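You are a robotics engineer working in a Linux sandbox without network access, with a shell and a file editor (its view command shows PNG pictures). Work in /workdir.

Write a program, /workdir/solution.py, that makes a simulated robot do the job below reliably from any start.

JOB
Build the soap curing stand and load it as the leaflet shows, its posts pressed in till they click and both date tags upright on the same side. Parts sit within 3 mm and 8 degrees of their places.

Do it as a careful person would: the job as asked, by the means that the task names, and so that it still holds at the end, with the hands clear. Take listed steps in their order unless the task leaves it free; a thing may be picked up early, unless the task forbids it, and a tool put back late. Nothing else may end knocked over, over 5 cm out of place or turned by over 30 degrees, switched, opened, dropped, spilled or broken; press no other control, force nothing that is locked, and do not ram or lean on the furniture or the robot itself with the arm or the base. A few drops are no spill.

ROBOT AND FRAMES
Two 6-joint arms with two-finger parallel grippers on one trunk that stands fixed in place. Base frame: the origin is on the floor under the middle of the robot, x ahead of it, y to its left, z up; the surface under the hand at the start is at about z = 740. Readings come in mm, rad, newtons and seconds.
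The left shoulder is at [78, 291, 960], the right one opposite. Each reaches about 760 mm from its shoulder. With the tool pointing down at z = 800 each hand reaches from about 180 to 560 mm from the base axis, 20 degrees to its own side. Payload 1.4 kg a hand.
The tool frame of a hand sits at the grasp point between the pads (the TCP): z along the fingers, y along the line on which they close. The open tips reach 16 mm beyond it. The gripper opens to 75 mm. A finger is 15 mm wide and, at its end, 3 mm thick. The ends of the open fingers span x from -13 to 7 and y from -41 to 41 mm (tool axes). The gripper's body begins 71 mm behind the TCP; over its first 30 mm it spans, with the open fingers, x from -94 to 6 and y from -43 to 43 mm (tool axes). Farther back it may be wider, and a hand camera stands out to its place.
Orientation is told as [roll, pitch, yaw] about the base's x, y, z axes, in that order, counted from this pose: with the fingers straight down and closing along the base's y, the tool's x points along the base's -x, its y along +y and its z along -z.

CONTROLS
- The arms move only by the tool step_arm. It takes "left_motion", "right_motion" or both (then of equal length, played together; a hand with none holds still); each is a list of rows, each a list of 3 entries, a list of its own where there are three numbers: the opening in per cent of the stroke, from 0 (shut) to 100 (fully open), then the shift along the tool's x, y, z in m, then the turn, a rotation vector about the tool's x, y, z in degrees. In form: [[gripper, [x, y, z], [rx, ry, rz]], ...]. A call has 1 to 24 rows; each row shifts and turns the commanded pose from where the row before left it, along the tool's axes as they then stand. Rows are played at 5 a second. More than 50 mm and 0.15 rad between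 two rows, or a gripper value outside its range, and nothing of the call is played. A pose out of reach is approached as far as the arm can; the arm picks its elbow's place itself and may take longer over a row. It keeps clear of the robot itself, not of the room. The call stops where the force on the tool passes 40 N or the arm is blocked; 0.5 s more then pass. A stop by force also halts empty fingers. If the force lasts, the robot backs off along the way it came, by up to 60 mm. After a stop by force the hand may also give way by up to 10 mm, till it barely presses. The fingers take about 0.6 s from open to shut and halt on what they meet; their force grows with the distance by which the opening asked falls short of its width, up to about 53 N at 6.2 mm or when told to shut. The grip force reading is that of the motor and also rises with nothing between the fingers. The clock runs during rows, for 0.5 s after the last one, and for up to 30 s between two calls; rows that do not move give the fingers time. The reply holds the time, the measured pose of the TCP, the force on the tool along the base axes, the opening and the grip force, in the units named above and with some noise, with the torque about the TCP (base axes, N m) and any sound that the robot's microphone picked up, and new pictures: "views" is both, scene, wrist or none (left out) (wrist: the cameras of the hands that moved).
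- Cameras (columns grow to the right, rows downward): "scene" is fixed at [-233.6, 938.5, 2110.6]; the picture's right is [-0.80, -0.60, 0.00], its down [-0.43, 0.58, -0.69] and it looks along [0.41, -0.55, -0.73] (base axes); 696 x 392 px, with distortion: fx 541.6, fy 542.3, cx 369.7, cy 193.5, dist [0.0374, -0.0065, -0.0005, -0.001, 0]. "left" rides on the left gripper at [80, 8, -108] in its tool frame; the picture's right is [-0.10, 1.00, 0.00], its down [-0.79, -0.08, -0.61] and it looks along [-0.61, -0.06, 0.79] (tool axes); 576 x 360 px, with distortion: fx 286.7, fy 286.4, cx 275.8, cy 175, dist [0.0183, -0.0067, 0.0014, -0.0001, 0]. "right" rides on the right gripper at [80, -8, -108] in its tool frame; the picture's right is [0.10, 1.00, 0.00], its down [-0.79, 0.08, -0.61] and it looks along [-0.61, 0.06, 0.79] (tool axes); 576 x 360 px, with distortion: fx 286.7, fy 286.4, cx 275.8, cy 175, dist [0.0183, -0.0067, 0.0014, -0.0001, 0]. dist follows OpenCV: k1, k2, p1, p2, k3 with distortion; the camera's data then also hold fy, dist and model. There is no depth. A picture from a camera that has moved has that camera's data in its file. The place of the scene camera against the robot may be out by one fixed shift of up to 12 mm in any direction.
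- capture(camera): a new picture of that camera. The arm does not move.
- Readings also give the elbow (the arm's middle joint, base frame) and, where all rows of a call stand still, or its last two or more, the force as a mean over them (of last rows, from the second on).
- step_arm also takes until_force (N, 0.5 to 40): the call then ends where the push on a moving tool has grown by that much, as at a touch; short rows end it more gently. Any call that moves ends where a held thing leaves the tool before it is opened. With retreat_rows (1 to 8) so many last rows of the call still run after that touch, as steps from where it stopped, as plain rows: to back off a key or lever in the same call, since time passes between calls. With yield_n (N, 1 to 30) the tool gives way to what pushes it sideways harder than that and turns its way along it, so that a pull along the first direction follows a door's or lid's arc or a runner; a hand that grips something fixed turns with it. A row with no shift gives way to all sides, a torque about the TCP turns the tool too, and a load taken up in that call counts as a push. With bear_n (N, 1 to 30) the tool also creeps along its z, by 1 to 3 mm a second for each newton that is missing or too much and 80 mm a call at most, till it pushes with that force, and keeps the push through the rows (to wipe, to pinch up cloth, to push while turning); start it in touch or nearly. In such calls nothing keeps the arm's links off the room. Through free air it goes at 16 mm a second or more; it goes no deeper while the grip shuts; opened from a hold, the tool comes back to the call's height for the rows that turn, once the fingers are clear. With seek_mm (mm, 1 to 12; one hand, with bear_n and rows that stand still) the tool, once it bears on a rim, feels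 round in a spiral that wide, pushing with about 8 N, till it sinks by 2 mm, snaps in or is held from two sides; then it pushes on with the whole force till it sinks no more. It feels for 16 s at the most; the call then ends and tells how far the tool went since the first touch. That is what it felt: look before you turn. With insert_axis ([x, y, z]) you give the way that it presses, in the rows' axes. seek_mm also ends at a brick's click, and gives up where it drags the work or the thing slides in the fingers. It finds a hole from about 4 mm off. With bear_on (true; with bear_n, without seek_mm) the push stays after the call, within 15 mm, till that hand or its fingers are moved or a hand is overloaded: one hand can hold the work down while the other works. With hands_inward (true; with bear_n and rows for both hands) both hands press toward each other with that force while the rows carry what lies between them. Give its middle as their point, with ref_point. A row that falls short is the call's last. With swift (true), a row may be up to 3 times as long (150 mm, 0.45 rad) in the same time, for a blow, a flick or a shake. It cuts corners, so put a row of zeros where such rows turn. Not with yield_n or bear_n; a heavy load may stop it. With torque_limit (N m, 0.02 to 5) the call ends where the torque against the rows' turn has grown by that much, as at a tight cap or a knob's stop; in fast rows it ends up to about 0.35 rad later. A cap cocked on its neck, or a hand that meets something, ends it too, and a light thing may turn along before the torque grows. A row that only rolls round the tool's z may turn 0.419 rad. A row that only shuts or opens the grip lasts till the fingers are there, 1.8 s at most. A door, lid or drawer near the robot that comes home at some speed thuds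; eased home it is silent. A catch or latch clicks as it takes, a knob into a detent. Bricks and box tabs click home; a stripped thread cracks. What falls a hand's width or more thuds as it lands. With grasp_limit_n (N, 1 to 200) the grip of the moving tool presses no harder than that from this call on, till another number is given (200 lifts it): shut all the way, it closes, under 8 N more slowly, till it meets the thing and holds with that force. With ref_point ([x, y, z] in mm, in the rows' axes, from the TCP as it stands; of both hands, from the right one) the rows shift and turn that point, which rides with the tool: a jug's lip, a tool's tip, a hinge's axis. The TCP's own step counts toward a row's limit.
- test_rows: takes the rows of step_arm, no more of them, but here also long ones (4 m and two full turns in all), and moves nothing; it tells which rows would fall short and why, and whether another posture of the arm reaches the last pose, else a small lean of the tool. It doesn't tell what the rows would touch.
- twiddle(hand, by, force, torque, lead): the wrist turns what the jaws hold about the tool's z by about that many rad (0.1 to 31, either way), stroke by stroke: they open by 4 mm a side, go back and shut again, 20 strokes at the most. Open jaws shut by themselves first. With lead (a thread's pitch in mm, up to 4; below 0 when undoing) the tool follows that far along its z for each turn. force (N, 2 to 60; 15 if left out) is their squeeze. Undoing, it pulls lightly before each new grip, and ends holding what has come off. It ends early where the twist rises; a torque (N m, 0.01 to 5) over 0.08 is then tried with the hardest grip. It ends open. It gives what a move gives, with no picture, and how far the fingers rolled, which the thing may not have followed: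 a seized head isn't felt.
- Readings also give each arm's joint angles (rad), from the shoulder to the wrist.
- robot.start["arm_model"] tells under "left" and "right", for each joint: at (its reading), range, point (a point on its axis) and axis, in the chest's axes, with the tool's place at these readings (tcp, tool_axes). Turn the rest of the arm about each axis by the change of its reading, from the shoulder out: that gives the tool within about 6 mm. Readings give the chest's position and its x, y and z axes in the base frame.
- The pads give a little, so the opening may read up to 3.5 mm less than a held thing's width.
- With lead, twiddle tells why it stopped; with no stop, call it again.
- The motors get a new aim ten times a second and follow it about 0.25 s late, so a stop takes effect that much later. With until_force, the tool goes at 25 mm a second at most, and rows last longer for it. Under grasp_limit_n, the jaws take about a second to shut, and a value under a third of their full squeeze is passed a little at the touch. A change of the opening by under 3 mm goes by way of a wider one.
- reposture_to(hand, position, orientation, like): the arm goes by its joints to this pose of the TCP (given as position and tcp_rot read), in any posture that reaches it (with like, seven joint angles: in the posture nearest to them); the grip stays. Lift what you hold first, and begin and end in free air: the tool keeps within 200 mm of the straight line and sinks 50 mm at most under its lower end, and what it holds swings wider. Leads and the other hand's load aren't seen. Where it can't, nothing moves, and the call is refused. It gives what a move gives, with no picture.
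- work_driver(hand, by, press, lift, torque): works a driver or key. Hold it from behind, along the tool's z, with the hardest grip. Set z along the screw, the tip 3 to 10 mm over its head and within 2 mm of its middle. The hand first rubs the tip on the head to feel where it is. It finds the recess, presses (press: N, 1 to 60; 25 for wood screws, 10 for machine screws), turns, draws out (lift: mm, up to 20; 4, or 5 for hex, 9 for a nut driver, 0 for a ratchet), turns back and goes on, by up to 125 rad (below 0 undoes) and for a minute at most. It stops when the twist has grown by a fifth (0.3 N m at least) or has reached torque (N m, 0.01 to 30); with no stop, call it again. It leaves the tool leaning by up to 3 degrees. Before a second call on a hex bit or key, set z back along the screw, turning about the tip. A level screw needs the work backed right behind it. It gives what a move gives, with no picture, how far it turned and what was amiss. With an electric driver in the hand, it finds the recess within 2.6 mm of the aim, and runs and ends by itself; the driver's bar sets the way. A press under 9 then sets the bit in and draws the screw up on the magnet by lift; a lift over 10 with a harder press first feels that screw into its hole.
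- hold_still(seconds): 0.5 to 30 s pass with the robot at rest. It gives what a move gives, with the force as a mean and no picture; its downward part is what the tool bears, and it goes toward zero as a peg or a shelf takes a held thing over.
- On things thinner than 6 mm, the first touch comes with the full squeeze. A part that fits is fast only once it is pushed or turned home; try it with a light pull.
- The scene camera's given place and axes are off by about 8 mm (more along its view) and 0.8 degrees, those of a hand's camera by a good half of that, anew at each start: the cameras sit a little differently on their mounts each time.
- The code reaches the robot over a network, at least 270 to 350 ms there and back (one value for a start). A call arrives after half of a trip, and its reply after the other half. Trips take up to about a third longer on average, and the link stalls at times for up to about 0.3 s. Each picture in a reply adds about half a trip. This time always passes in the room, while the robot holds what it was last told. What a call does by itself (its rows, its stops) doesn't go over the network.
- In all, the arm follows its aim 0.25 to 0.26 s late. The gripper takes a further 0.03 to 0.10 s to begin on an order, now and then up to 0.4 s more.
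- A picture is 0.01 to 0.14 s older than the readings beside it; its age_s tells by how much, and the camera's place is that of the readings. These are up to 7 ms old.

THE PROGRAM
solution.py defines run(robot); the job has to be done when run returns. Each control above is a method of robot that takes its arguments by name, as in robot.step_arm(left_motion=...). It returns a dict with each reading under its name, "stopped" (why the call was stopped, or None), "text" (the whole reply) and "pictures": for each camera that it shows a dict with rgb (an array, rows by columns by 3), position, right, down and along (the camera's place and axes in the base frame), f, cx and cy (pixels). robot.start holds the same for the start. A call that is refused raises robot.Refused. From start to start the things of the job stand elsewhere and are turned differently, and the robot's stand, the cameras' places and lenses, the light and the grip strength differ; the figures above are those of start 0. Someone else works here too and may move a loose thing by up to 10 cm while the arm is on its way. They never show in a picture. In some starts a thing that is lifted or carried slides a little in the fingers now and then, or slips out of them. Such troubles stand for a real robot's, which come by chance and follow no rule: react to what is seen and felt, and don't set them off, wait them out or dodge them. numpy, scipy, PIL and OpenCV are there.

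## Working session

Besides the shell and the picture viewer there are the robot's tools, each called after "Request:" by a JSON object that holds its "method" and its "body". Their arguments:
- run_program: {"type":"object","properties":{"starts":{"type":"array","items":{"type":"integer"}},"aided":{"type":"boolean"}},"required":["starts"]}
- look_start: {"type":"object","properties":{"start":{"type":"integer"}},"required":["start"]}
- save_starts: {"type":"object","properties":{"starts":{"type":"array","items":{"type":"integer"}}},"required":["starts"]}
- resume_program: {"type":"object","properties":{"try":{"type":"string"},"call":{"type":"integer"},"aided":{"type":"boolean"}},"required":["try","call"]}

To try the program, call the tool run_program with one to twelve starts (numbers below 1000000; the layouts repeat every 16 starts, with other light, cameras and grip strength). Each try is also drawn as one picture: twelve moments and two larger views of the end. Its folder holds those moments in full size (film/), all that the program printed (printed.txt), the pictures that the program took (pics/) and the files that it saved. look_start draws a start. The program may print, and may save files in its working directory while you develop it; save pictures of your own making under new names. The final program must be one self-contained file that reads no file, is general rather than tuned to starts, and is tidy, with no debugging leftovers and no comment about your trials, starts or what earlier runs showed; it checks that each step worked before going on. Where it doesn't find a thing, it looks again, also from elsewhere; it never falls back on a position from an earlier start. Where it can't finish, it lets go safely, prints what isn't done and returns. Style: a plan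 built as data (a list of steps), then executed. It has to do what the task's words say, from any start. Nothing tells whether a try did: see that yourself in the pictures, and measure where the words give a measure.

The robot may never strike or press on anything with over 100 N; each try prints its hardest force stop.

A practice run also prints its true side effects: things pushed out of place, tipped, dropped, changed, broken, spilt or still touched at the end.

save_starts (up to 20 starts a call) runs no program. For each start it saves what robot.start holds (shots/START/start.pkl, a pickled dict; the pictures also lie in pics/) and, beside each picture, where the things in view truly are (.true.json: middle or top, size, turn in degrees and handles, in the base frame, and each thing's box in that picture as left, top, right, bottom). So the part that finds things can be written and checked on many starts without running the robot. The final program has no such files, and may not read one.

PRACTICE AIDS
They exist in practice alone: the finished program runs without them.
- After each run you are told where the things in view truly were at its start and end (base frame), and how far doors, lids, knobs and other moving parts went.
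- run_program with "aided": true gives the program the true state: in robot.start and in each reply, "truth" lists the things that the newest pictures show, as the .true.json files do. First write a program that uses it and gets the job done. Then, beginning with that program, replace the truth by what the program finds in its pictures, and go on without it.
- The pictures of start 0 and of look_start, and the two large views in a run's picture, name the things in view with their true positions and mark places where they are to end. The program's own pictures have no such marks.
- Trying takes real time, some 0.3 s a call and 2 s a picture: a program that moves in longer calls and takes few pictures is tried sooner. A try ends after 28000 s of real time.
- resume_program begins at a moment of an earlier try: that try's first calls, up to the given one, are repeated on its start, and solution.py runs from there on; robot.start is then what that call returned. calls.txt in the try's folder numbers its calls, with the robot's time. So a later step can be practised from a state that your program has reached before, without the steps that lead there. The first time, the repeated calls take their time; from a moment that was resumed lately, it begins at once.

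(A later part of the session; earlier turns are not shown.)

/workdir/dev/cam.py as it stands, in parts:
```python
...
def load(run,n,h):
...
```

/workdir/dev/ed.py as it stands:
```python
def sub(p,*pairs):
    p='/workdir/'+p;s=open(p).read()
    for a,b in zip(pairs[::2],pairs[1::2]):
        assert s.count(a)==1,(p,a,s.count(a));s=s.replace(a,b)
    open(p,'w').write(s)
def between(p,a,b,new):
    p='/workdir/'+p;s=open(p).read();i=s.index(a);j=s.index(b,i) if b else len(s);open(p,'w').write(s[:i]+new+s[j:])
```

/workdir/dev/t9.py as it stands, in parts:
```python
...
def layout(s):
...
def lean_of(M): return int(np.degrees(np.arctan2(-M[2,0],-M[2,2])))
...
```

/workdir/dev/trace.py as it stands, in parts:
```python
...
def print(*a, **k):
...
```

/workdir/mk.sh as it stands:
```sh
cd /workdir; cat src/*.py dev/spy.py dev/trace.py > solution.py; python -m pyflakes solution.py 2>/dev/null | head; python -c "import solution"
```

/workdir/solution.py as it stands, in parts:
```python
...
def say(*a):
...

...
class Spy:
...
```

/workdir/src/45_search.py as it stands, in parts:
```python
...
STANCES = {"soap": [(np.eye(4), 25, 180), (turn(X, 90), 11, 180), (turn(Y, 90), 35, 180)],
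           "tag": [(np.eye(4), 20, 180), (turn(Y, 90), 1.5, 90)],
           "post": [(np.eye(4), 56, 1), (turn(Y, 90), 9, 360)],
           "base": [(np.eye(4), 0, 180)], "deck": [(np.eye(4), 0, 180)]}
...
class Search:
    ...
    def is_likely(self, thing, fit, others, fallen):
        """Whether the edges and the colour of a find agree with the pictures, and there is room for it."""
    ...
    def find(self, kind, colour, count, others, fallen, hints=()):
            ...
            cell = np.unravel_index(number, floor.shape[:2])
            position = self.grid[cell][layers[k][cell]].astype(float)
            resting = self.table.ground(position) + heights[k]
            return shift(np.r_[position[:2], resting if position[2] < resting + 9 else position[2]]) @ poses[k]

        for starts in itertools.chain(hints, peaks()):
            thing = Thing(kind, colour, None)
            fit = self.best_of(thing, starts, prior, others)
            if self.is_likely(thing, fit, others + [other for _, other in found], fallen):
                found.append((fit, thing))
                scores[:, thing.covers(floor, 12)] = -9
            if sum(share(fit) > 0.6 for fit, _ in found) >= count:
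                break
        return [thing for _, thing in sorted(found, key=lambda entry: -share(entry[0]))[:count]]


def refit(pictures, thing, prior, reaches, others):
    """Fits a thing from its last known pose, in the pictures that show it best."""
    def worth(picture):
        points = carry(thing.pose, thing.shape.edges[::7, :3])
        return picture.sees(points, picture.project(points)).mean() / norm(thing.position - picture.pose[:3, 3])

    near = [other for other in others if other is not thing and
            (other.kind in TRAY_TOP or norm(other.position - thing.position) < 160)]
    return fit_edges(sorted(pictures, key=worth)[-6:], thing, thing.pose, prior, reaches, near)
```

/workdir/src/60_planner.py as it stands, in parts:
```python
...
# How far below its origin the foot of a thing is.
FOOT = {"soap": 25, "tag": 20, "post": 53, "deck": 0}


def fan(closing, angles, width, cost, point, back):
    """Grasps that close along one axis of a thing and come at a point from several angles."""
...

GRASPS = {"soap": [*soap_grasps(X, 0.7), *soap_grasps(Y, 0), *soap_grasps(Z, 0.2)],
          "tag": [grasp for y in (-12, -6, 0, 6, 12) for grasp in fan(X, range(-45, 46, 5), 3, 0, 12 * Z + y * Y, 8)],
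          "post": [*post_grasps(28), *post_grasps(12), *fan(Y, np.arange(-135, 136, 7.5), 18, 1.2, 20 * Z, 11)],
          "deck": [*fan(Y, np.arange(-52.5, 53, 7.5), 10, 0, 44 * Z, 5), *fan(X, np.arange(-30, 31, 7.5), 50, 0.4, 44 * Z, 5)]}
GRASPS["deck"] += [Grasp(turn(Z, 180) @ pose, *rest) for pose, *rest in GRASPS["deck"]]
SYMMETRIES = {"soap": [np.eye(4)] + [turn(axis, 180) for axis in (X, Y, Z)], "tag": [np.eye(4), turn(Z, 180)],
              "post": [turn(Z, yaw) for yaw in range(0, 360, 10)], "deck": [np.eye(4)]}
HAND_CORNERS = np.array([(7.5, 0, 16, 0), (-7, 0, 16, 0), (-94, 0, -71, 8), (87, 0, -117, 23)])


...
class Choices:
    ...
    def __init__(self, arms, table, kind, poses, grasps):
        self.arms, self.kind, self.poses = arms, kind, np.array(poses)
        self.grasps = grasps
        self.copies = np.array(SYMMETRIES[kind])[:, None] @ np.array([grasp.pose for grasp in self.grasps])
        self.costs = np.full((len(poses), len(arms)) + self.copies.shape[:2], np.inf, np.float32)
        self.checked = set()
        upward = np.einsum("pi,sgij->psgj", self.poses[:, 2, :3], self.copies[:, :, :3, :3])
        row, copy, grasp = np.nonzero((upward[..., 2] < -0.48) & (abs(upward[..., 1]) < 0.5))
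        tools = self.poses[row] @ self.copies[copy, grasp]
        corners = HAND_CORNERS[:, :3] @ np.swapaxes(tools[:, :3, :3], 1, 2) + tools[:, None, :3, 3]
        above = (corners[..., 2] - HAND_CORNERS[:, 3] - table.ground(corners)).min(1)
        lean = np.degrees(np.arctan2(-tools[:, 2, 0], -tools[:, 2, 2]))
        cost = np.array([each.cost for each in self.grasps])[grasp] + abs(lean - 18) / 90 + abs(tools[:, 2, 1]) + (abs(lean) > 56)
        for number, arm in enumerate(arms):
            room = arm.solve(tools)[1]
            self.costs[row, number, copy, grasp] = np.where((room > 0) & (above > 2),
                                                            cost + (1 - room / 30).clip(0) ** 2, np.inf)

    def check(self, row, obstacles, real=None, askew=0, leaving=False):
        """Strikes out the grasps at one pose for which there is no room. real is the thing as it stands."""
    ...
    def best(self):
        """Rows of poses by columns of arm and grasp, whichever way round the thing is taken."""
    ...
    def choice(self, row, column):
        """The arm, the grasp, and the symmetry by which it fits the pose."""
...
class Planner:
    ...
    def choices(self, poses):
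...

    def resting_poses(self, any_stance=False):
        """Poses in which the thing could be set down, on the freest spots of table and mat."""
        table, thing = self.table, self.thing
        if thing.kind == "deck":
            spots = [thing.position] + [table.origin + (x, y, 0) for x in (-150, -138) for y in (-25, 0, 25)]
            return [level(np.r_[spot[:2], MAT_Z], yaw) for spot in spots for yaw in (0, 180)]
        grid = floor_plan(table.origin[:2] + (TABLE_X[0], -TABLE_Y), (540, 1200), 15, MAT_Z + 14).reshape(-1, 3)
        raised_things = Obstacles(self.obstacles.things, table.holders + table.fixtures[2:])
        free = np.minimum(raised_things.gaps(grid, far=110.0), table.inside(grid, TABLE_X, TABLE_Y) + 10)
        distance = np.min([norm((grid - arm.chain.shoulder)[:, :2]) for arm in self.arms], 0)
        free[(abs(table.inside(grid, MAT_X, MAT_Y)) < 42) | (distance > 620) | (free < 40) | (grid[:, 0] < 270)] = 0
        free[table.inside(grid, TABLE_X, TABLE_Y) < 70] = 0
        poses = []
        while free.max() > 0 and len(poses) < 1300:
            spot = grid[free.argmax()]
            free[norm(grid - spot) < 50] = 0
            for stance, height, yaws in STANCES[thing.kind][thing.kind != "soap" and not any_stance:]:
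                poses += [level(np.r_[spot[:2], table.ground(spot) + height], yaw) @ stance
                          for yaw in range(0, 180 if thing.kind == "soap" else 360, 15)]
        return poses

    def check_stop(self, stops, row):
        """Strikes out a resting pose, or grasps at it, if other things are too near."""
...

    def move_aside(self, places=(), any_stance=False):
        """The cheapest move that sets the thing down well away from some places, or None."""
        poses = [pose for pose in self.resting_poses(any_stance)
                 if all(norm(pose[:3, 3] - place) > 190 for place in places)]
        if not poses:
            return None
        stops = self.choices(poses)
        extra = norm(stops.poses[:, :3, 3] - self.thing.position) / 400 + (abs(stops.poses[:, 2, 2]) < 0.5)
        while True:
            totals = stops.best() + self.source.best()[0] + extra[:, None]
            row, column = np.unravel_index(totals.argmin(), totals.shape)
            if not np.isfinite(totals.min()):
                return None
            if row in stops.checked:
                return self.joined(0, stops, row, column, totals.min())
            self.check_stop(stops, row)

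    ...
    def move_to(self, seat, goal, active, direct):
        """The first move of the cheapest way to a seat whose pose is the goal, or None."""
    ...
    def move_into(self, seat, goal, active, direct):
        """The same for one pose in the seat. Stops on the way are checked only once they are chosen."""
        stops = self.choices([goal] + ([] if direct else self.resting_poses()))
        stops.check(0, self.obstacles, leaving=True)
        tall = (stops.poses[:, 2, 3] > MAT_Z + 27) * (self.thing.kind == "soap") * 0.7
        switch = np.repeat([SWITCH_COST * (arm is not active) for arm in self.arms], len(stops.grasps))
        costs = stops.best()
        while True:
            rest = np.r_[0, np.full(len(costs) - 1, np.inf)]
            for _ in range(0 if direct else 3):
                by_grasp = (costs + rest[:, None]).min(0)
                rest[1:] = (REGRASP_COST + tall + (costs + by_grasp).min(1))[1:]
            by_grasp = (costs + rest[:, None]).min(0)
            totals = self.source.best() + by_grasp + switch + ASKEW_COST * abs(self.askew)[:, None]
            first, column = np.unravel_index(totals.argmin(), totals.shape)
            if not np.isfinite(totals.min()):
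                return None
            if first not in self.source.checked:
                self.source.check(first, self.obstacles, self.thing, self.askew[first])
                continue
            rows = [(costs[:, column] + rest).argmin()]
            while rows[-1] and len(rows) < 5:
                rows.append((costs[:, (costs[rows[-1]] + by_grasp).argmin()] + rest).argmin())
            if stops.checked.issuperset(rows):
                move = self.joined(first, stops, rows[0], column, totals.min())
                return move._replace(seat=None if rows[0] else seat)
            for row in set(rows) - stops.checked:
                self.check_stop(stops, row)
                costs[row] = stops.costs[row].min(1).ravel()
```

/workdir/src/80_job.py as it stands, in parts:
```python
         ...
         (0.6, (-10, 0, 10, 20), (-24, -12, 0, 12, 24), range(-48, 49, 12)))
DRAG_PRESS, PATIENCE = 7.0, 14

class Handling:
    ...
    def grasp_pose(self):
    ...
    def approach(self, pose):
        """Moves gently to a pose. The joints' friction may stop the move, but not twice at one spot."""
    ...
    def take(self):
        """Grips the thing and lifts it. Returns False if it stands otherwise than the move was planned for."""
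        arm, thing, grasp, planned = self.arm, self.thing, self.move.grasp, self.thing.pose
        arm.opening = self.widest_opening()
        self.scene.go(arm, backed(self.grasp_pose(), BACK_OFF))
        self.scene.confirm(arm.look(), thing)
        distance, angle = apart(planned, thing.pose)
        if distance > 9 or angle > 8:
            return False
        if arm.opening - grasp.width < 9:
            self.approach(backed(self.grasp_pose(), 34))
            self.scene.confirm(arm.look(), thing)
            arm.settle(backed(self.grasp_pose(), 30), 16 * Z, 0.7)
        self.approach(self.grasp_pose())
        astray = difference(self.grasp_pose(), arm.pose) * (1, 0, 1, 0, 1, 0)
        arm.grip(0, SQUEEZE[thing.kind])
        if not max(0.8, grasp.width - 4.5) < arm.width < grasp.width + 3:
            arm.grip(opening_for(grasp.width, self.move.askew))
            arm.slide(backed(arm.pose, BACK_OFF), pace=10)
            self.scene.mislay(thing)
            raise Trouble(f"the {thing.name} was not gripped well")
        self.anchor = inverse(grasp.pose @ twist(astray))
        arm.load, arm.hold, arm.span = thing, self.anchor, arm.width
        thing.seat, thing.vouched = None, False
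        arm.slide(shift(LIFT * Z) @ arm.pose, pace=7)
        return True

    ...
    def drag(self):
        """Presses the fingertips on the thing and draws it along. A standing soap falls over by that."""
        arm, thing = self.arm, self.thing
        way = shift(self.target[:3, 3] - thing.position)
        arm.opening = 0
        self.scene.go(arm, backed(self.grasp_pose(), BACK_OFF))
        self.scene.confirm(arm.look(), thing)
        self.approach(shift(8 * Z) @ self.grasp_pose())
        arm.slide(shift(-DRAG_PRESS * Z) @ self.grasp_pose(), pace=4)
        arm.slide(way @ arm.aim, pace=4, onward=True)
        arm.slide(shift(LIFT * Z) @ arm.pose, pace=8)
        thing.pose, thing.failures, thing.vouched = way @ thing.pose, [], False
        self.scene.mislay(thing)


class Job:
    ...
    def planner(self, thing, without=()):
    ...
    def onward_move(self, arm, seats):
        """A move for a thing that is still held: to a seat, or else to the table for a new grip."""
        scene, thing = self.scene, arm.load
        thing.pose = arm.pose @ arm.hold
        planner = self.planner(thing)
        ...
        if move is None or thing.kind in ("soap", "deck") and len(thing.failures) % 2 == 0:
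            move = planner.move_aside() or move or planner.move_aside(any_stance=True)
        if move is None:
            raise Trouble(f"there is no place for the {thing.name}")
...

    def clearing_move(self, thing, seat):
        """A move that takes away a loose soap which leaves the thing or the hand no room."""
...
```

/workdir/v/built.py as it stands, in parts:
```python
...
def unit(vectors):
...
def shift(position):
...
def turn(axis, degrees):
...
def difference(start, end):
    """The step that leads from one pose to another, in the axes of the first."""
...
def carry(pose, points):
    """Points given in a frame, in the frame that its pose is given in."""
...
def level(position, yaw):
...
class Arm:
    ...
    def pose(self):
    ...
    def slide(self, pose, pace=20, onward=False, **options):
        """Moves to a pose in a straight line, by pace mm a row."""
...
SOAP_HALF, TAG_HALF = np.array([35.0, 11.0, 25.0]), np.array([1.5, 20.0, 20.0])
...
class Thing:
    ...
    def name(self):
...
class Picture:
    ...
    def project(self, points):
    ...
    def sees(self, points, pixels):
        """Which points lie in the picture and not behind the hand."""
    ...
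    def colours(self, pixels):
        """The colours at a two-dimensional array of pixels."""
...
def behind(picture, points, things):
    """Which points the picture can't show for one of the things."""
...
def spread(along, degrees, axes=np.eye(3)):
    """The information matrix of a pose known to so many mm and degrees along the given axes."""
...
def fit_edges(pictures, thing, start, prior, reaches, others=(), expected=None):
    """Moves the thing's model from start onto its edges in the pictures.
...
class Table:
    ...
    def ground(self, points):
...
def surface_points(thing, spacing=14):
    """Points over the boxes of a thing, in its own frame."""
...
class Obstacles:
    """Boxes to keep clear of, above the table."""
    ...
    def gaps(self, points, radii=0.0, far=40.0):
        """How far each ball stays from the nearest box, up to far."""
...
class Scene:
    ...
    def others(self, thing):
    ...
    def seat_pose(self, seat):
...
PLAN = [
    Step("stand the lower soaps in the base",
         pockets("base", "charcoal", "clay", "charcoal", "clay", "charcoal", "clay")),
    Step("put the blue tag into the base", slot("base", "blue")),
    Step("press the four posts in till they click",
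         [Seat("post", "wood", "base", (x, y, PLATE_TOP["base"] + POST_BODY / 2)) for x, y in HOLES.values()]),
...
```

View /workdir/v/a.png

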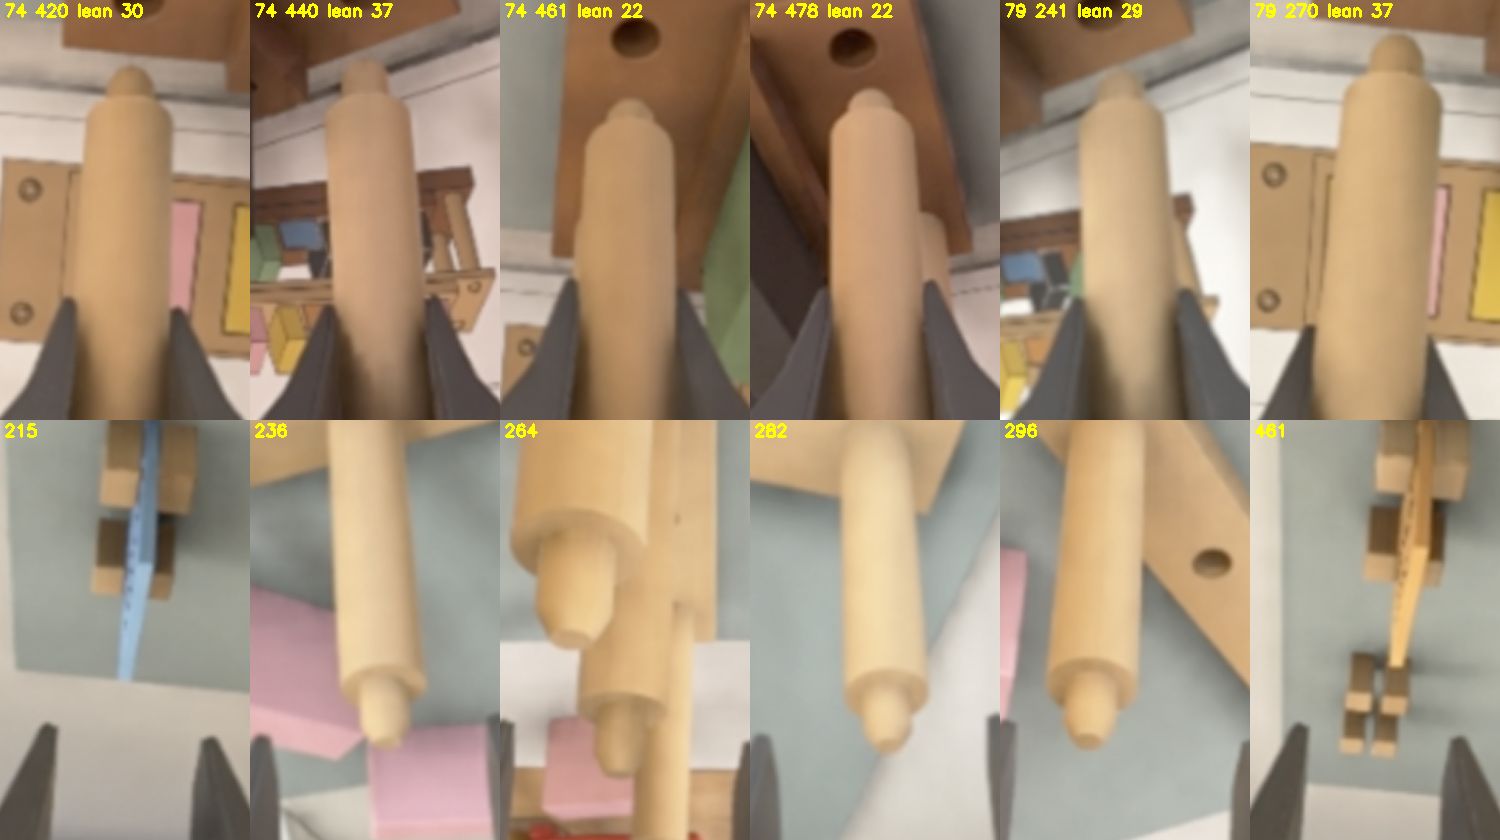

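```bash
cd /workdir/dev; python - <<'E'
from ed import sub
sub('src/60_planner.py',
'''HAND_CORNERS = np.array([(7.5, 0, 16, 0), (-7, 0, 16, 0), (-94, 0, -71, 8), (87, 0, -117, 23)])
''','',
'''FOOT = {"soap": 25, "tag": 20, "post": 53, "deck": 0}
''','''FOOT = {"soap": 25, "tag": 20, "post": 53, "deck": 0}
# The points of the hand that may be lowest, as balls in the tool frame. The first two are the fingertips' corners.
HAND_CORNERS = np.array([(7.5, 0, 16, 0), (-7, 0, 16, 0), (-94, 0, -71, 8), (87, 0, -117, 23)])
''',
'''GRASPS = {"soap"''','''def rim_grasps(closing, angles, point):
    """Grasps of a tag that lies flat, with the lowest corner of the fingertips beside it on the table."""
    for grasp in fan(closing, angles, 2 * TAG_HALF[1], 1, 0 * Z, 0):
        down, tips = np.sign(grasp.pose[0, 2]) * X, carry(grasp.pose, HAND_CORNERS[:2, :3])
        yield grasp._replace(pose=shift(point + TAG_HALF * down - tips[(tips @ down).argmax()]) @ grasp.pose)


GRASPS = {"soap"''',
'''GRASPS["deck"] += ''','''GRASPS["tag"] += [*rim_grasps(Y, (-105, -90, -75, 75, 90, 105), 0 * Z), *rim_grasps(Y, (-52, -45, -38, 38, 45, 52), 8 * Z),
                  *rim_grasps(Z, (-15, 0, 15), 0 * Z), *rim_grasps(-Z, (-15, 0, 15), 0 * Z)]
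GRASPS["deck"] += ''',
'''(room > 0) & (above > 2),''','''(room > 0) & (above > (-3 if kind == "tag" else 2)),''',
'''    def resting_poses(self, any_stance=False):
        """Poses in which the thing could be set down, on the freest spots of table and mat."""
        table, thing = self.table, self.thing
''','''    def resting_poses(self, anyhow=False):
        """Poses in which the thing could be set down, on the freest spots of table and mat.

        With anyhow it is set down just as it is held, and left to topple.
        """
        table, thing = self.table, self.thing
        stances = STANCES[thing.kind][thing.kind == "post":]
        if anyhow:
            stance = shift(-thing.position) @ thing.pose
            stances = [(stance, 4 - carry(stance, surface_points(thing))[:, 2].min(), 360)]
''',
'''            for stance, height, yaws in STANCES[thing.kind][thing.kind != "soap" and not any_stance:]:''',
'''            for stance, height, _ in stances:''',
'''places=(), any_stance=False):''','''places=(), anyhow=False):''',
'''self.resting_poses(any_stance)''','''self.resting_poses(anyhow)''',
'''        stops.check(0, self.obstacles, leaving=True)
''','''        if seat.kind == "tag":
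            stops.costs[0, ..., [grasp.width > 6 for grasp in stops.grasps]] = np.inf
        stops.check(0, self.obstacles, leaving=True)
''',
'''        """The same for one pose in the seat. Stops on the way are checked only once they are chosen."""''',
'''        """The same for one pose in the seat. Stops on the way are checked only once they are chosen.

        A tag can't go in held by its rims: the opening fingers would tip the soaps beside it.
        """''')
sub('src/80_job.py','any_stance=True','anyhow=True',
'''        self.approach(self.grasp_pose())
        astray = difference(self.grasp_pose(), arm.pose) * (1, 0, 1, 0, 1, 0)
''','''        self.approach(self.grasp_pose())
        astray = difference(self.grasp_pose(), arm.pose) * (1, 0, 1, 0, 1, 0)
        if thing.kind == "tag" and grasp.width > 6:
            arm.slide(shift(-TABLE_PRESS * Z) @ self.grasp_pose(), pace=3)
            astray = np.zeros(6)
''','DRAG_PRESS, PATIENCE = 7.0, 14','TABLE_PRESS, PATIENCE = 7.0, 14','shift(-DRAG_PRESS * Z)','shift(-TABLE_PRESS * Z)')
sub('src/45_search.py','''            if self.is_likely(thing, fit, others + [other for _, other in found], fallen):
''','''            if self.is_likely(thing, fit, others + [other for _, other in found], fallen):
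                if fallen and kind in ("tag", "post"):
                    thing.pose = (print_up if kind == "tag" else foot_down)(self.pictures, thing, others)
''','''def refit(pictures''','''def print_up(pictures, tag, others):
    """A tag's pose, turned so that the print is in its upper half."""
    face, ink = np.moveaxis(np.mgrid[0:1, -17:18, -17:18], 0, -1)[0].astype(float), 0.1 * Z
    points = carry(tag.pose, face)
    for picture in pictures:
        pixels = picture.project(points)
        slant = abs(unit(picture.pose[:3, 3] - tag.position) @ tag.pose[:3, 0])
        if slant > 0.4 and picture.sees(points, pixels).all() and not behind(picture, points[::17, ::17].reshape(-1, 3), others).any():
            light = np.log(picture.colours(pixels).sum(-1) + 18)
            strokes = cv2.morphologyEx(light, cv2.MORPH_BLACKHAT, np.ones((7, 7), np.uint8))
            ink = ink + (strokes[..., None] * face).sum((0, 1))
    return tag.pose @ max((turn(X, angle) for angle in (0, 90, 180, 270)), key=lambda turned: turned[:3, 2] @ ink)


def foot_down(pictures, post, others):
    """A post's pose, turned so that its blunt and its pointed peg are where the pictures show them."""
    fits = [fit_edges(pictures, post, post.pose @ turn(X, angle), spread(3, 3), (3, 2, 2), others) for angle in (0, 180)]
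    return max(fits, key=merit).pose


def refit(pictures''')
E
cat > t30.py <<'E'
from t9 import *
rng=np.random.default_rng(int(sys.argv[1]))
for kind in sys.argv[2:]:
  for trial in range(5):
    s=int(rng.integers(16));J=layout(s);sc=J.scene;sc.inspect=lambda t:0;o=sc.table.origin
    # lower soaps in place
    for seat in PLAN[0].seats+(PLAN[1].seats if kind=='post' else []):
        t=[t for t in sc.things if not t.seat and (t.kind,t.colour)==seat[:2]][0];t.seat=seat;t.pose=sc.seat_pose(seat)
    t=[t for t in sc.things if t.kind==kind][0];seats=PLAN[1 if kind=='tag' else 2].seats[:1] if kind=='tag' else [PLAN[2].seats[rng.integers(4)]]
    while True:
        p=o+(rng.uniform(-200,30),rng.uniform(-380,-150) if kind=='tag' else rng.uniform(150,380)*rng.choice([-1,1]),0);p[2]=746+STANCES[kind][1][1]
        t.pose=level(p,rng.uniform(0,360))@turn(Y,90)
        if Obstacles(sc.others(t),sc.table.holders).gaps(carry(t.pose,surface_points(t))).min()>3: break
    out=[];t0=time.process_time()
    for n in range(6):
        m=J.planner(t).move_to(seats[0],sc.seat_pose(seats[0]),sc.active,False) or J.clearing_move(t,seats[0])
        if not m: out.append('STUCK');break
        u=m.thing;out.append('[%s %s%s w%d l%d>%d %s c%.1f up%.0f]'%(u.name[:6],m.arm.name[0],(u.position-o)[:2].astype(int),m.grasp.width,lean_of(u.pose@m.grasp.pose),lean_of(m.target@m.grasp.pose),'' if m.seat else 'STAGE',m.cost,m.target[2,2]))
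        u.pose,u.seat=m.target,m.seat
        if m.seat: break
    print(s,'cpu %.0f'%(time.process_time()-t0),*out,flush=True)
E
timeout 550 python t30.py 1 tag post > ../v/o1.txt 2>&1 & timeout 550 python t30.py 2 post tag > ../v/o2.txt 2>&1; wait; cat ../v/o1.txt ../v/o2.txt
```

```text
7 cpu 50 [blue t r[-128 -282] w40 l14>14 STAGE c14.9 up0] [blue t r[-107 -315] w40 l52>-38 STAGE c8.0 up1] [blue t r[ -77 -270] w3 l25>25  c0.9 up1]
8 cpu 26 [blue t r[-105 -253] w40 l14>14 STAGE c15.3 up0] [blue t r[-107 -240] w40 l52>-38 STAGE c8.1 up1] [blue t r[-107 -240] w3 l25>25  c0.9 up1]
13 cpu 64 [blue t r[ -76 -304] w40 l14>14 STAGE c14.9 up0] [blue t r[ -77 -285] w40 l52>-38 STAGE c8.0 up1] [blue t r[ -77 -285] w3 l25>25  c0.9 up1]
12 cpu 20 [blue t r[-130 -275] w40 l14>14 STAGE c14.9 up0] [blue t r[-107 -255] w40 l52>-38 STAGE c8.0 up1] [blue t r[ -92 -315] w3 l25>25  c0.9 up1]
6 cpu 70 [blue t r[  21 -213] w40 l14>14 STAGE c14.9 up0] [blue t r[ -92 -390] w40 l52>-38 STAGE c8.0 up1] [blue t r[  13 -315] w3 l25>25  c0.9 up1]
6 cpu 20 STUCK
12 cpu 12 STUCK
2 cpu 19 STUCK
14 cpu 32 STUCK
13 cpu 39 STUCK
13 cpu 38 STUCK
8 cpu 15 STUCK
6 cpu 19 STUCK
15 cpu 15 STUCK
11 cpu 35 STUCK
13 cpu 71 [blue t r[ -40 -302] w40 l14>14 STAGE c14.9 up0] [blue t r[ -77 -285] w40 l52>-38 STAGE c8.0 up1] [blue t r[ -77 -285] w3 l25>25  c0.9 up1]
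0 cpu 62 [blue t r[  25 -277] w40 l14>14 STAGE c14.9 up0] [blue t r[-122 -285] w40 l52>-38 STAGE c8.0 up1] [blue t r[-107 -390] w3 l25>25  c0.9 up1]
3 cpu 33 [blue t r[  21 -366] w40 l14>14 STAGE c16.3 up0] [blue t r[-122 -270] w40 l52>-38 STAGE c9.4 up1] [blue t r[  13 -330] w3 l25>25  c1.9 up1]
15 cpu 32 [blue t r[ -94 -226] w40 l14>14 STAGE c15.0 up0] [blue t r[-107 -270] w40 l52>-38 STAGE c8.0 up1] [blue t r[-107 -270] w3 l25>25  c0.9 up1]
9 cpu 6 STUCK
```

```bash
cd /workdir/dev; python - <<'E'
from ed import sub
sub('src/60_planner.py','''        above = (corners[..., 2] - HAND_CORNERS[:, 3] - table.ground(corners)).min(1)
''','''        above = (corners[..., 2] - HAND_CORNERS[:, 3] - table.ground(corners) + (kind == "tag") * np.array([5, 5, 0, 0])).min(1)
''','(above > (-3 if kind == "tag" else 2))','(above > 2)')
E
cat > t31.py <<'E'
from t9 import *
J=layout(6);sc=J.scene;o=sc.table.origin
for seat in PLAN[0].seats+PLAN[1].seats:
    t=[t for t in sc.things if not t.seat and (t.kind,t.colour)==seat[:2]][0];t.seat=seat;t.pose=sc.seat_pose(seat)
t=[t for t in sc.things if t.kind=='post'][0];t.pose=level(o+(-60,250,15),30)@turn(Y,90)
P=J.planner(t);G=P.grasps;ang=lambda g:int(round(np.degrees(np.arctan2(-g.pose[0,2],-g.pose[2,2]))))
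def show(name,c):
    c=c.reshape(2,-1)
    for k in (0,1): print(name,k,[(ang(G[j]),round(float(c[k,j]),1)) for j in range(30,len(G)) if np.isfinite(c[k,j])])
show('src',P.source.best()[0])
for seat in PLAN[2].seats:
    st=P.choices([sc.seat_pose(seat)]);show('goal reach',st.best()[0]);st.check(0,P.obstacles,leaving=True);show('goal',st.best()[0])
st=P.choices(P.resting_poses());print(len(st.poses));show('stops',st.best().min(0))
E
timeout 200 python t31.py
```

```text
src 0 [(-105, 2.2)]
src 1 [(-105, 1.5), (-98, 1.5), (-90, 1.4), (-82, 1.6), (-75, 1.8), (90, 2.7), (98, 3.1)]
goal reach 0 [(-60, 2.7), (-53, 1.6), (-45, 1.5), (-38, 1.4), (-30, 1.3), (-23, 1.2), (7, 2.0), (15, 1.8), (23, 1.8), (30, 1.8), (38, 1.8), (45, 1.9), (53, 2.0), (60, 3.1)]
goal reach 1 [(-60, 2.7), (-53, 1.6), (-45, 1.5), (-38, 1.4), (-30, 1.3), (-23, 1.4), (15, 2.2), (23, 1.9), (30, 1.8), (38, 1.8), (45, 1.9), (53, 2.0), (60, 3.1)]
goal 0 [(-60, 2.7), (-53, 1.6), (-45, 1.5), (-38, 1.4), (-30, 1.3), (-23, 1.2), (7, 2.0), (15, 1.8), (23, 1.8), (30, 1.8), (38, 1.8), (45, 1.9), (53, 2.0)]
goal 1 [(-60, 2.7), (-53, 1.6), (-45, 1.5), (-38, 1.4), (-30, 1.3), (-23, 1.4), (15, 2.2), (23, 1.9), (30, 1.9), (38, 1.8), (45, 1.9), (53, 2.0), (60, 3.1)]
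goal reach 0 [(-60, 2.7), (-53, 1.6), (-45, 1.5), (-38, 1.4), (-30, 1.3), (-23, 1.2), (-15, 1.2), (-7, 1.3), (0, 1.4), (7, 1.5), (15, 1.6), (23, 1.6), (30, 1.7), (38, 1.8), (45, 1.9), (53, 2.0), (60, 3.1)]
goal reach 1 []
goal 0 [(-60, 2.7), (-53, 1.6), (-45, 1.5), (-38, 1.4), (-30, 1.3), (-23, 1.2), (-15, 1.2), (-7, 1.3), (0, 1.4), (7, 1.5), (15, 1.6), (23, 1.6), (30, 1.7), (38, 1.8), (45, 1.9), (53, 2.0)]
goal 1 []
goal reach 0 [(-60, 2.7), (-53, 1.6), (-45, 1.5), (-38, 1.4), (-30, 1.3), (-23, 1.2), (-15, 1.2), (-7, 1.3), (0, 1.4), (7, 1.5), (15, 1.6), (23, 1.6), (30, 1.7), (38, 1.8), (45, 1.9), (53, 2.0), (60, 3.1)]
goal reach 1 [(-60, 2.7), (-53, 1.6), (-45, 1.5), (-38, 1.4), (-30, 1.3), (-23, 1.2), (-15, 1.2), (-7, 1.4), (0, 1.4), (7, 1.5), (15, 1.6), (23, 1.6), (30, 1.7), (38, 1.8), (45, 1.9), (53, 2.0), (60, 3.1)]
goal 0 [(-60, 2.7), (-53, 1.6), (-45, 1.5), (-38, 1.4), (-30, 1.3), (-23, 1.2), (-15, 1.2), (-7, 1.3), (0, 1.4), (7, 1.5), (15, 1.6), (23, 1.6), (30, 1.7), (38, 1.8), (45, 1.9), (53, 3.0)]
goal 1 [(-60, 2.7), (-53, 1.6), (-45, 1.5), (-38, 1.4), (-30, 1.3), (-23, 1.2), (-15, 1.2), (-7, 1.4), (0, 1.4), (7, 1.5), (15, 1.6), (23, 1.6), (30, 1.7), (38, 1.8), (45, 1.9), (53, 2.0), (60, 3.1)]
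goal reach 0 [(-60, 2.7), (-53, 1.6), (-45, 1.5), (-38, 1.4), (-30, 1.3), (-23, 1.2), (-15, 1.2), (-7, 1.3), (0, 1.4), (7, 1.5), (15, 1.6), (23, 1.6), (30, 1.7), (38, 1.8), (45, 1.9), (53, 2.0), (60, 3.1)]
goal reach 1 []
goal 0 [(-60, 2.7), (-53, 1.6), (-45, 1.5), (-38, 1.4), (-30, 1.3), (-23, 1.2), (-15, 1.2), (-7, 1.3), (0, 1.4), (7, 1.5), (15, 1.6), (23, 1.6), (30, 1.7), (38, 1.8), (45, 1.9), (53, 2.9)]
goal 1 []
840
stops 0 [(-120, 1.8), (-112, 1.8), (-105, 1.2), (-98, 1.3), (-90, 1.4), (-82, 1.5), (-75, 1.6), (-68, 2.0), (-60, 2.2), (60, 1.8), (68, 1.8), (75, 1.2), (82, 1.3), (90, 1.4), (98, 1.5), (105, 1.6), (112, 2.0), (120, 2.2)]
stops 1 [(-120, 1.8), (-112, 1.8), (-105, 1.2), (-98, 1.3), (-90, 1.4), (-82, 1.5), (-75, 1.6), (-68, 2.0), (-60, 2.2), (60, 1.8), (68, 1.8), (75, 1.2), (82, 1.3), (90, 1.4), (98, 1.5), (105, 1.6), (112, 2.0), (120, 2.2)]
```

```bash
cd /workdir/dev; python - <<'E'
from ed import sub
s=open('/workdir/src/60_planner.py').read()
old=s[s.index("def rim_grasps"):s.index("GRASPS = {")]
new='''def low_grasps(closing, angles, width, point, depth):
    """Grasps of a thing that lies with its x axis upright. The lowest corner of the fingertips is depth below a point."""
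    for grasp in fan(closing, angles, width, 1.2, 0 * Z, 0):
        down, tips = np.sign(grasp.pose[0, 2]) * X, carry(grasp.pose, HAND_CORNERS[:2, :3])
        yield grasp._replace(pose=shift(point + depth * down - tips[(tips @ down).argmax()]) @ grasp.pose)


'''
old2=s[s.index('GRASPS["tag"] +='):s.index('GRASPS["deck"] +=')]
new2='''GRASPS["tag"] += [*low_grasps(Y, (-105, -90, -75, 75, 90, 105), 40, 0 * Z, 1.5),
                  *low_grasps(Y, (-52, -45, -38, 38, 45, 52), 40, 8 * Z, 1.5),
                  *low_grasps(Z, (-15, 0, 15), 40, 0 * Z, 1.5), *low_grasps(-Z, (-15, 0, 15), 40, 0 * Z, 1.5)]
GRASPS["post"] += low_grasps(Y, np.outer((-1, 1), np.arange(37.5, 136, 7.5)).ravel(), 18, 16 * Z, 6.5)
'''
sub('src/60_planner.py',old,new,old2,new2,', *fan(Y, np.arange(-135, 136, 7.5), 18, 1.2, 20 * Z, 11)]',']')
E
cat >> t31.py <<'E'
for r in range(0,840,97):
    P.check_stop(st,r);show('stop %s'%(st.poses[r][:3,3]-o),st.best()[r])
print(P.move_to(PLAN[2].seats[0],sc.seat_pose(PLAN[2].seats[0]),sc.active,False))
E
timeout 200 python t31.py | tail -21 | cut -c1-250
```

```text
stop [ -92. -495.    9.] 0 [(-82, 2.4), (-90, 2.5), (-98, 2.8), (-105, 2.7), (-112, 2.7), (60, 2.9), (68, 3.0), (75, 2.7)]
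stop [ -92. -495.    9.] 1 []
stop [ -92. -390.   15.] 0 [(-68, 2.6), (-75, 2.4), (-82, 1.7), (-90, 1.6), (-98, 1.6), (-105, 1.5), (-112, 1.5), (-120, 1.6), (-128, 2.2), (-135, 2.4), (53, 2.2), (60, 1.7), (68, 1.5), (75, 1.5), (82, 1.6), (90, 1.6), (98, 1.7), (105, 2.4), (112, 2.
stop [ -92. -390.   15.] 1 []
stop [133. 435.   9.] 0 []
stop [133. 435.   9.] 1 [(-90, 3.3), (-98, 2.8), (-105, 2.6), (-112, 2.2), (-120, 2.2), (-128, 2.0), (-135, 2.4), (90, 3.0), (98, 2.9), (105, 2.5), (112, 2.2), (120, 2.1), (128, 2.1)]
stop [ -47. -525.    9.] 0 [(45, 2.4), (53, 2.0)]
stop [ -47. -525.    9.] 1 []
stop [ -17. -360.   15.] 0 [(-53, 3.3), (-60, 3.2), (-68, 2.6), (-75, 2.5), (-82, 2.6), (-90, 2.5), (-98, 2.7), (45, 2.4), (53, 1.7), (60, 1.6), (68, 1.5), (75, 1.5), (82, 1.6), (90, 1.6), (98, 1.7), (105, 2.5)]
stop [ -17. -360.   15.] 1 []
stop [-122. -345.   15.] 0 [(53, 2.9), (60, 2.2), (68, 1.5), (75, 1.5), (82, 1.6), (90, 1.6), (98, 1.7), (105, 1.8), (112, 1.9)]
stop [-122. -345.   15.] 1 []
stop [-47. 240.  15.] 0 [(-68, 3.3), (-82, 2.6), (-90, 2.4), (-98, 2.2), (-105, 2.1), (-112, 1.9), (68, 2.5), (75, 2.2), (82, 2.2), (90, 2.1), (98, 2.0), (105, 2.0)]
stop [-47. 240.  15.] 1 [(45, 1.7), (53, 1.7), (60, 1.6), (68, 1.5), (75, 1.5), (82, 1.6), (90, 1.6), (98, 1.7), (105, 2.5)]
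Move(cost=np.float64(5.8658483028411865), thing=<lib.Thing object at 0x7ffab51eb2b0>, arm=<lib.Arm object at 0x7ffaad1bee90>, grasp=Grasp(pose=array([[ -0.47,   0.34,   0.81, -10.2 ],
       [  0.17,   0.94,  -0.3 ,   3.71],
       [ -0.87,   0.  ,  -0.5 ,  17.94],
       [  0.  ,   0.  ,   0.  ,   1.  ]]), width=18, cost=1.2), askew=np.int64(0), target=array([[  0.94,  -0.34,   0.  , 520.  ],
       [  0.34,   0.94,   0.  ,  -9.9 ],
       [  0.  ,   0.  ,   1.  , 805.  ],
       [  0.  ,   0.  ,   0.  ,   1.  ]]), seat=Seat(kind='post', colour='wood', tray='base', offset=(34, 162.1, 59.0)))
```

```bash
cd /workdir/dev; cat > x_drop.py <<'E'


DROP_KINDS = ("post", "tag")
_call = Spy.__getattr__
def _dropping(s, name):
    call = _call(s, name)
    def injected(**k):
        for arm in JOB.scene.arms if name == "step_arm" else ():
            rows = k.get(arm.name + "_motion", [])
            if arm.load and arm.load.kind in DROP_KINDS and len(rows) > 11 and not hasattr(arm.load, "fell"):
                arm.load.fell = True
                cut = [list(r) for r in rows[:5 + s.n % 6]]
                for r in cut[-2:]: r[0] = (arm.span + 10) / .75
                say("TEST drop", arm.load.name); call(**{arm.name + "_motion": cut})
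                return call(**{arm.name + "_motion": [[0, [0, 0, 0], [0, 0, 0]]]})
        return call(**k)
    return injected
Spy.__getattr__ = _dropping
PLAN = [PLAN[1], PLAN[2], PLAN[3], PLAN[5]]
E
cd ..; sh mk.sh; cat dev/x_drop.py >> solution.py; python -c "import solution"; cd dev; timeout 550 python t30.py 1 post > ../v/o1.txt 2>&1 & timeout 550 python t30.py 2 post > ../v/o2.txt 2>&1; wait; cat ../v/o1.txt ../v/o2.txt
```

```text
7 cpu 2 [post l[-102  340] w18 l37>-52  c4.9 up1]
10 cpu 8 [post r[ -27 -214] w18 l14>14 STAGE c10.5 up0] [post l[-122 -240] w18 l52>-37  c3.7 up1]
1 cpu 1 [post r[  21 -316] w18 l37>-52  c5.3 up1]
8 cpu 5 [post r[  23 -268] w18 l37>37 STAGE c12.0 up0] [post l[-92 240] w18 l37>-52  c3.7 up1]
6 cpu 18 [post l[-21 290] w18 l15>15 STAGE c10.1 up0] [post l[-137  510] w18 l37>-52  c3.6 up1]
13 cpu 2 [post r[-136 -301] w18 l-37>52  c4.1 up1]
8 cpu 7 [post r[  22 -307] w18 l30>30 STAGE c12.2 up0] [post l[-92 240] w18 l45>-45  c3.7 up1]
6 cpu 7 [post r[ -82 -354] w18 l15>15 STAGE c10.5 up0] [post r[-122 -345] w18 l37>-52  c4.0 up1]
15 cpu 6 [post l[ 12 258] w18 l22>22 STAGE c10.8 up0] [post r[-92 330] w18 l45>-45  c4.1 up1]
11 cpu 7 [honey  r[ -29 -339] w22 l37>37 STAGE c1.0 up1] [post r[   5 -291] w18 l37>-52  c4.0 up1]
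```

Request:
{"method": "run_program", "body": {"starts": [0,7], "aided": true}}

```text
start 0: the program ran to its end; ended at 421 s after 133 calls; force stops 0; side effects: none; picture: runs/019_start0/film.png
truly, at the start (base frame, mm): curing stand base middle [536.0, -72.0, 761.0], turned -90.0 degrees; upper deck middle [396.0, -72.0, 775.0], turned -90.0 degrees; fresh charcoal soap middle [398.0, -339.0, 771.0], turned 89.0 degrees; fresh clay soap middle [553.0, 154.0, 771.0], turned 106.0 degrees; fresh charcoal soap middle [725.0, -335.0, 765.0], turned 139.0 degrees; fresh clay soap middle [368.0, 386.0, 768.0], turned -18.0 degrees; fresh charcoal soap middle [692.0, 231.0, 765.0], turned 63.0 degrees; fresh clay soap middle [387.0, -520.0, 765.0], turned -85.0 degrees; fresh rose soap middle [430.0, 229.0, 771.0], turned 135.0 degrees; fresh honey soap middle [517.0, -306.0, 771.0], turned 156.0 degrees; fresh rose soap middle [544.0, 402.0, 765.0], turned 72.0 degrees; fresh honey soap middle [521.0, -475.0, 771.0], turned 178.0 degrees; fresh rose soap middle [504.0, 246.0, 771.0], turned 168.0 degrees; fresh honey soap middle [418.0, -279.0, 771.0], turned -98.0 degrees; blue date tag middle [348.0, -422.0, 766.0], turned -90.0 degrees; orange date tag middle [348.0, -332.0, 766.0], turned -90.0 degrees
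truly, at the end (base frame, mm): curing stand base middle [536.0, -72.0, 761.0], turned -90.0 degrees; upper deck middle [396.0, -72.0, 775.0], turned -90.0 degrees; fresh charcoal soap middle [398.0, -339.0, 771.0], turned 89.0 degrees; fresh clay soap middle [553.0, 154.0, 771.0], turned 106.0 degrees; fresh charcoal soap middle [725.0, -335.0, 765.0], turned 139.0 degrees; fresh clay soap middle [368.0, 386.0, 768.0], turned -18.0 degrees; fresh charcoal soap middle [692.0, 231.0, 765.0], turned 63.0 degrees; fresh clay soap middle [387.0, -520.0, 765.0], turned -85.0 degrees; fresh rose soap middle [430.0, 229.0, 771.0], turned 135.0 degrees; fresh honey soap middle [517.0, -306.0, 771.0], turned 156.0 degrees; fresh rose soap middle [544.0, 402.0, 765.0], turned 72.0 degrees; fresh honey soap middle [521.0, -475.0, 771.0], turned 178.0 degrees; fresh rose soap middle [504.0, 246.0, 771.0], turned 168.0 degrees; fresh honey soap middle [418.0, -279.0, 771.0], turned -98.0 degrees; blue date tag middle [348.0, -422.0, 766.0], turned -90.0 degrees; orange date tag middle [348.0, -332.0, 766.0], turned -90.0 degrees
Trying again: the blue tag slipped out of the fingers
Trying again: the blue tag can't be taken
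Trying again: the blue tag can't be taken
Trying again: the blue tag can't be taken
Trying again: the blue tag can't be taken
Trying again: the blue tag can't be taken
Stopped: too many tries have failed
Not done: put the blue tag into the base; press the four posts in till they click; set the deck on the posts, its slot a
END calls 133 cpu 114 troubles 17 seated 0

start 7: the program ran to its end; ended at 1097 s after 416 calls; force stops 0; side effects: none; picture: runs/019_start7/film.png
truly, at the start (base frame, mm): curing stand base middle [486.0, -122.0, 761.0], turned -90.0 degrees; upper deck middle [346.0, -122.0, 775.0], turned -90.0 degrees; fresh charcoal soap middle [519.0, -590.0, 765.0], turned 53.0 degrees; fresh clay soap middle [419.0, 292.0, 771.0], turned 170.0 degrees; fresh charcoal soap middle [386.0, -357.0, 771.0], turned -90.0 degrees; fresh clay soap middle [345.0, 399.0, 765.0], turned -153.0 degrees; fresh charcoal soap middle [500.0, 220.0, 771.0], turned -72.0 degrees; fresh clay soap middle [488.0, -340.0, 771.0], turned -67.0 degrees; fresh rose soap middle [497.0, 289.0, 771.0], turned 70.0 degrees; fresh honey soap middle [564.0, -410.0, 769.0], turned 67.0 degrees; fresh rose soap middle [624.0, 253.0, 765.0], turned -62.0 degrees; fresh honey soap middle [473.0, -469.0, 771.0], turned -59.0 degrees; fresh rose soap middle [565.0, 146.0, 765.0], turned 3.0 degrees; fresh honey soap middle [318.0, -544.0, 771.0], turned 94.0 degrees; blue date tag middle [298.0, -472.0, 766.0], turned -90.0 degrees; orange date tag middle [298.0, -382.0, 766.0], turned -90.0 degrees
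truly, at the end (base frame, mm): curing stand base middle [486.0, -122.0, 761.0], turned -90.0 degrees; upper deck middle [346.0, -122.0, 775.0], turned -90.0 degrees; fresh charcoal soap middle [519.0, -590.0, 765.0], turned 53.0 degrees; fresh clay soap middle [419.0, 292.0, 771.0], turned 170.0 degrees; fresh charcoal soap middle [386.0, -357.0, 771.0], turned -90.0 degrees; fresh clay soap middle [345.0, 399.0, 765.0], turned -153.0 degrees; fresh charcoal soap middle [500.0, 220.0, 771.0], turned -72.0 degrees; fresh clay soap middle [488.0, -340.0, 771.0], turned -67.0 degrees; fresh rose soap middle [497.0, 289.0, 771.0], turned 70.0 degrees; fresh honey soap middle [565.0, -410.0, 769.0], turned 67.0 degrees; fresh rose soap middle [624.0, 253.0, 765.0], turned -62.0 degrees; fresh honey soap middle [473.0, -469.0, 771.0], turned -59.0 degrees; fresh rose soap middle [565.0, 146.0, 765.0], turned 3.0 degrees; fresh honey soap middle [318.0, -544.0, 771.0], turned 94.0 degrees; blue date tag middle [450.0, -121.0, 784.0], turned 90.0 degrees; orange date tag middle [298.0, -382.0, 766.0], turned -90.0 degrees
Trying again: the blue tag slipped out of the fingers
Trying again: the post slipped out of the fingers
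Trying again: the post slipped out of the fingers
Trying again: the post slipped out of the fingers
Trying again: the post slipped out of the fingers
Trying again: the post can't be taken
Stopped: too many tries have failed
Not done: press the four posts in till they click; set the deck on the posts, its slot above that of the base; put the o
END calls 416 cpu 194 troubles 22 seated 4
```

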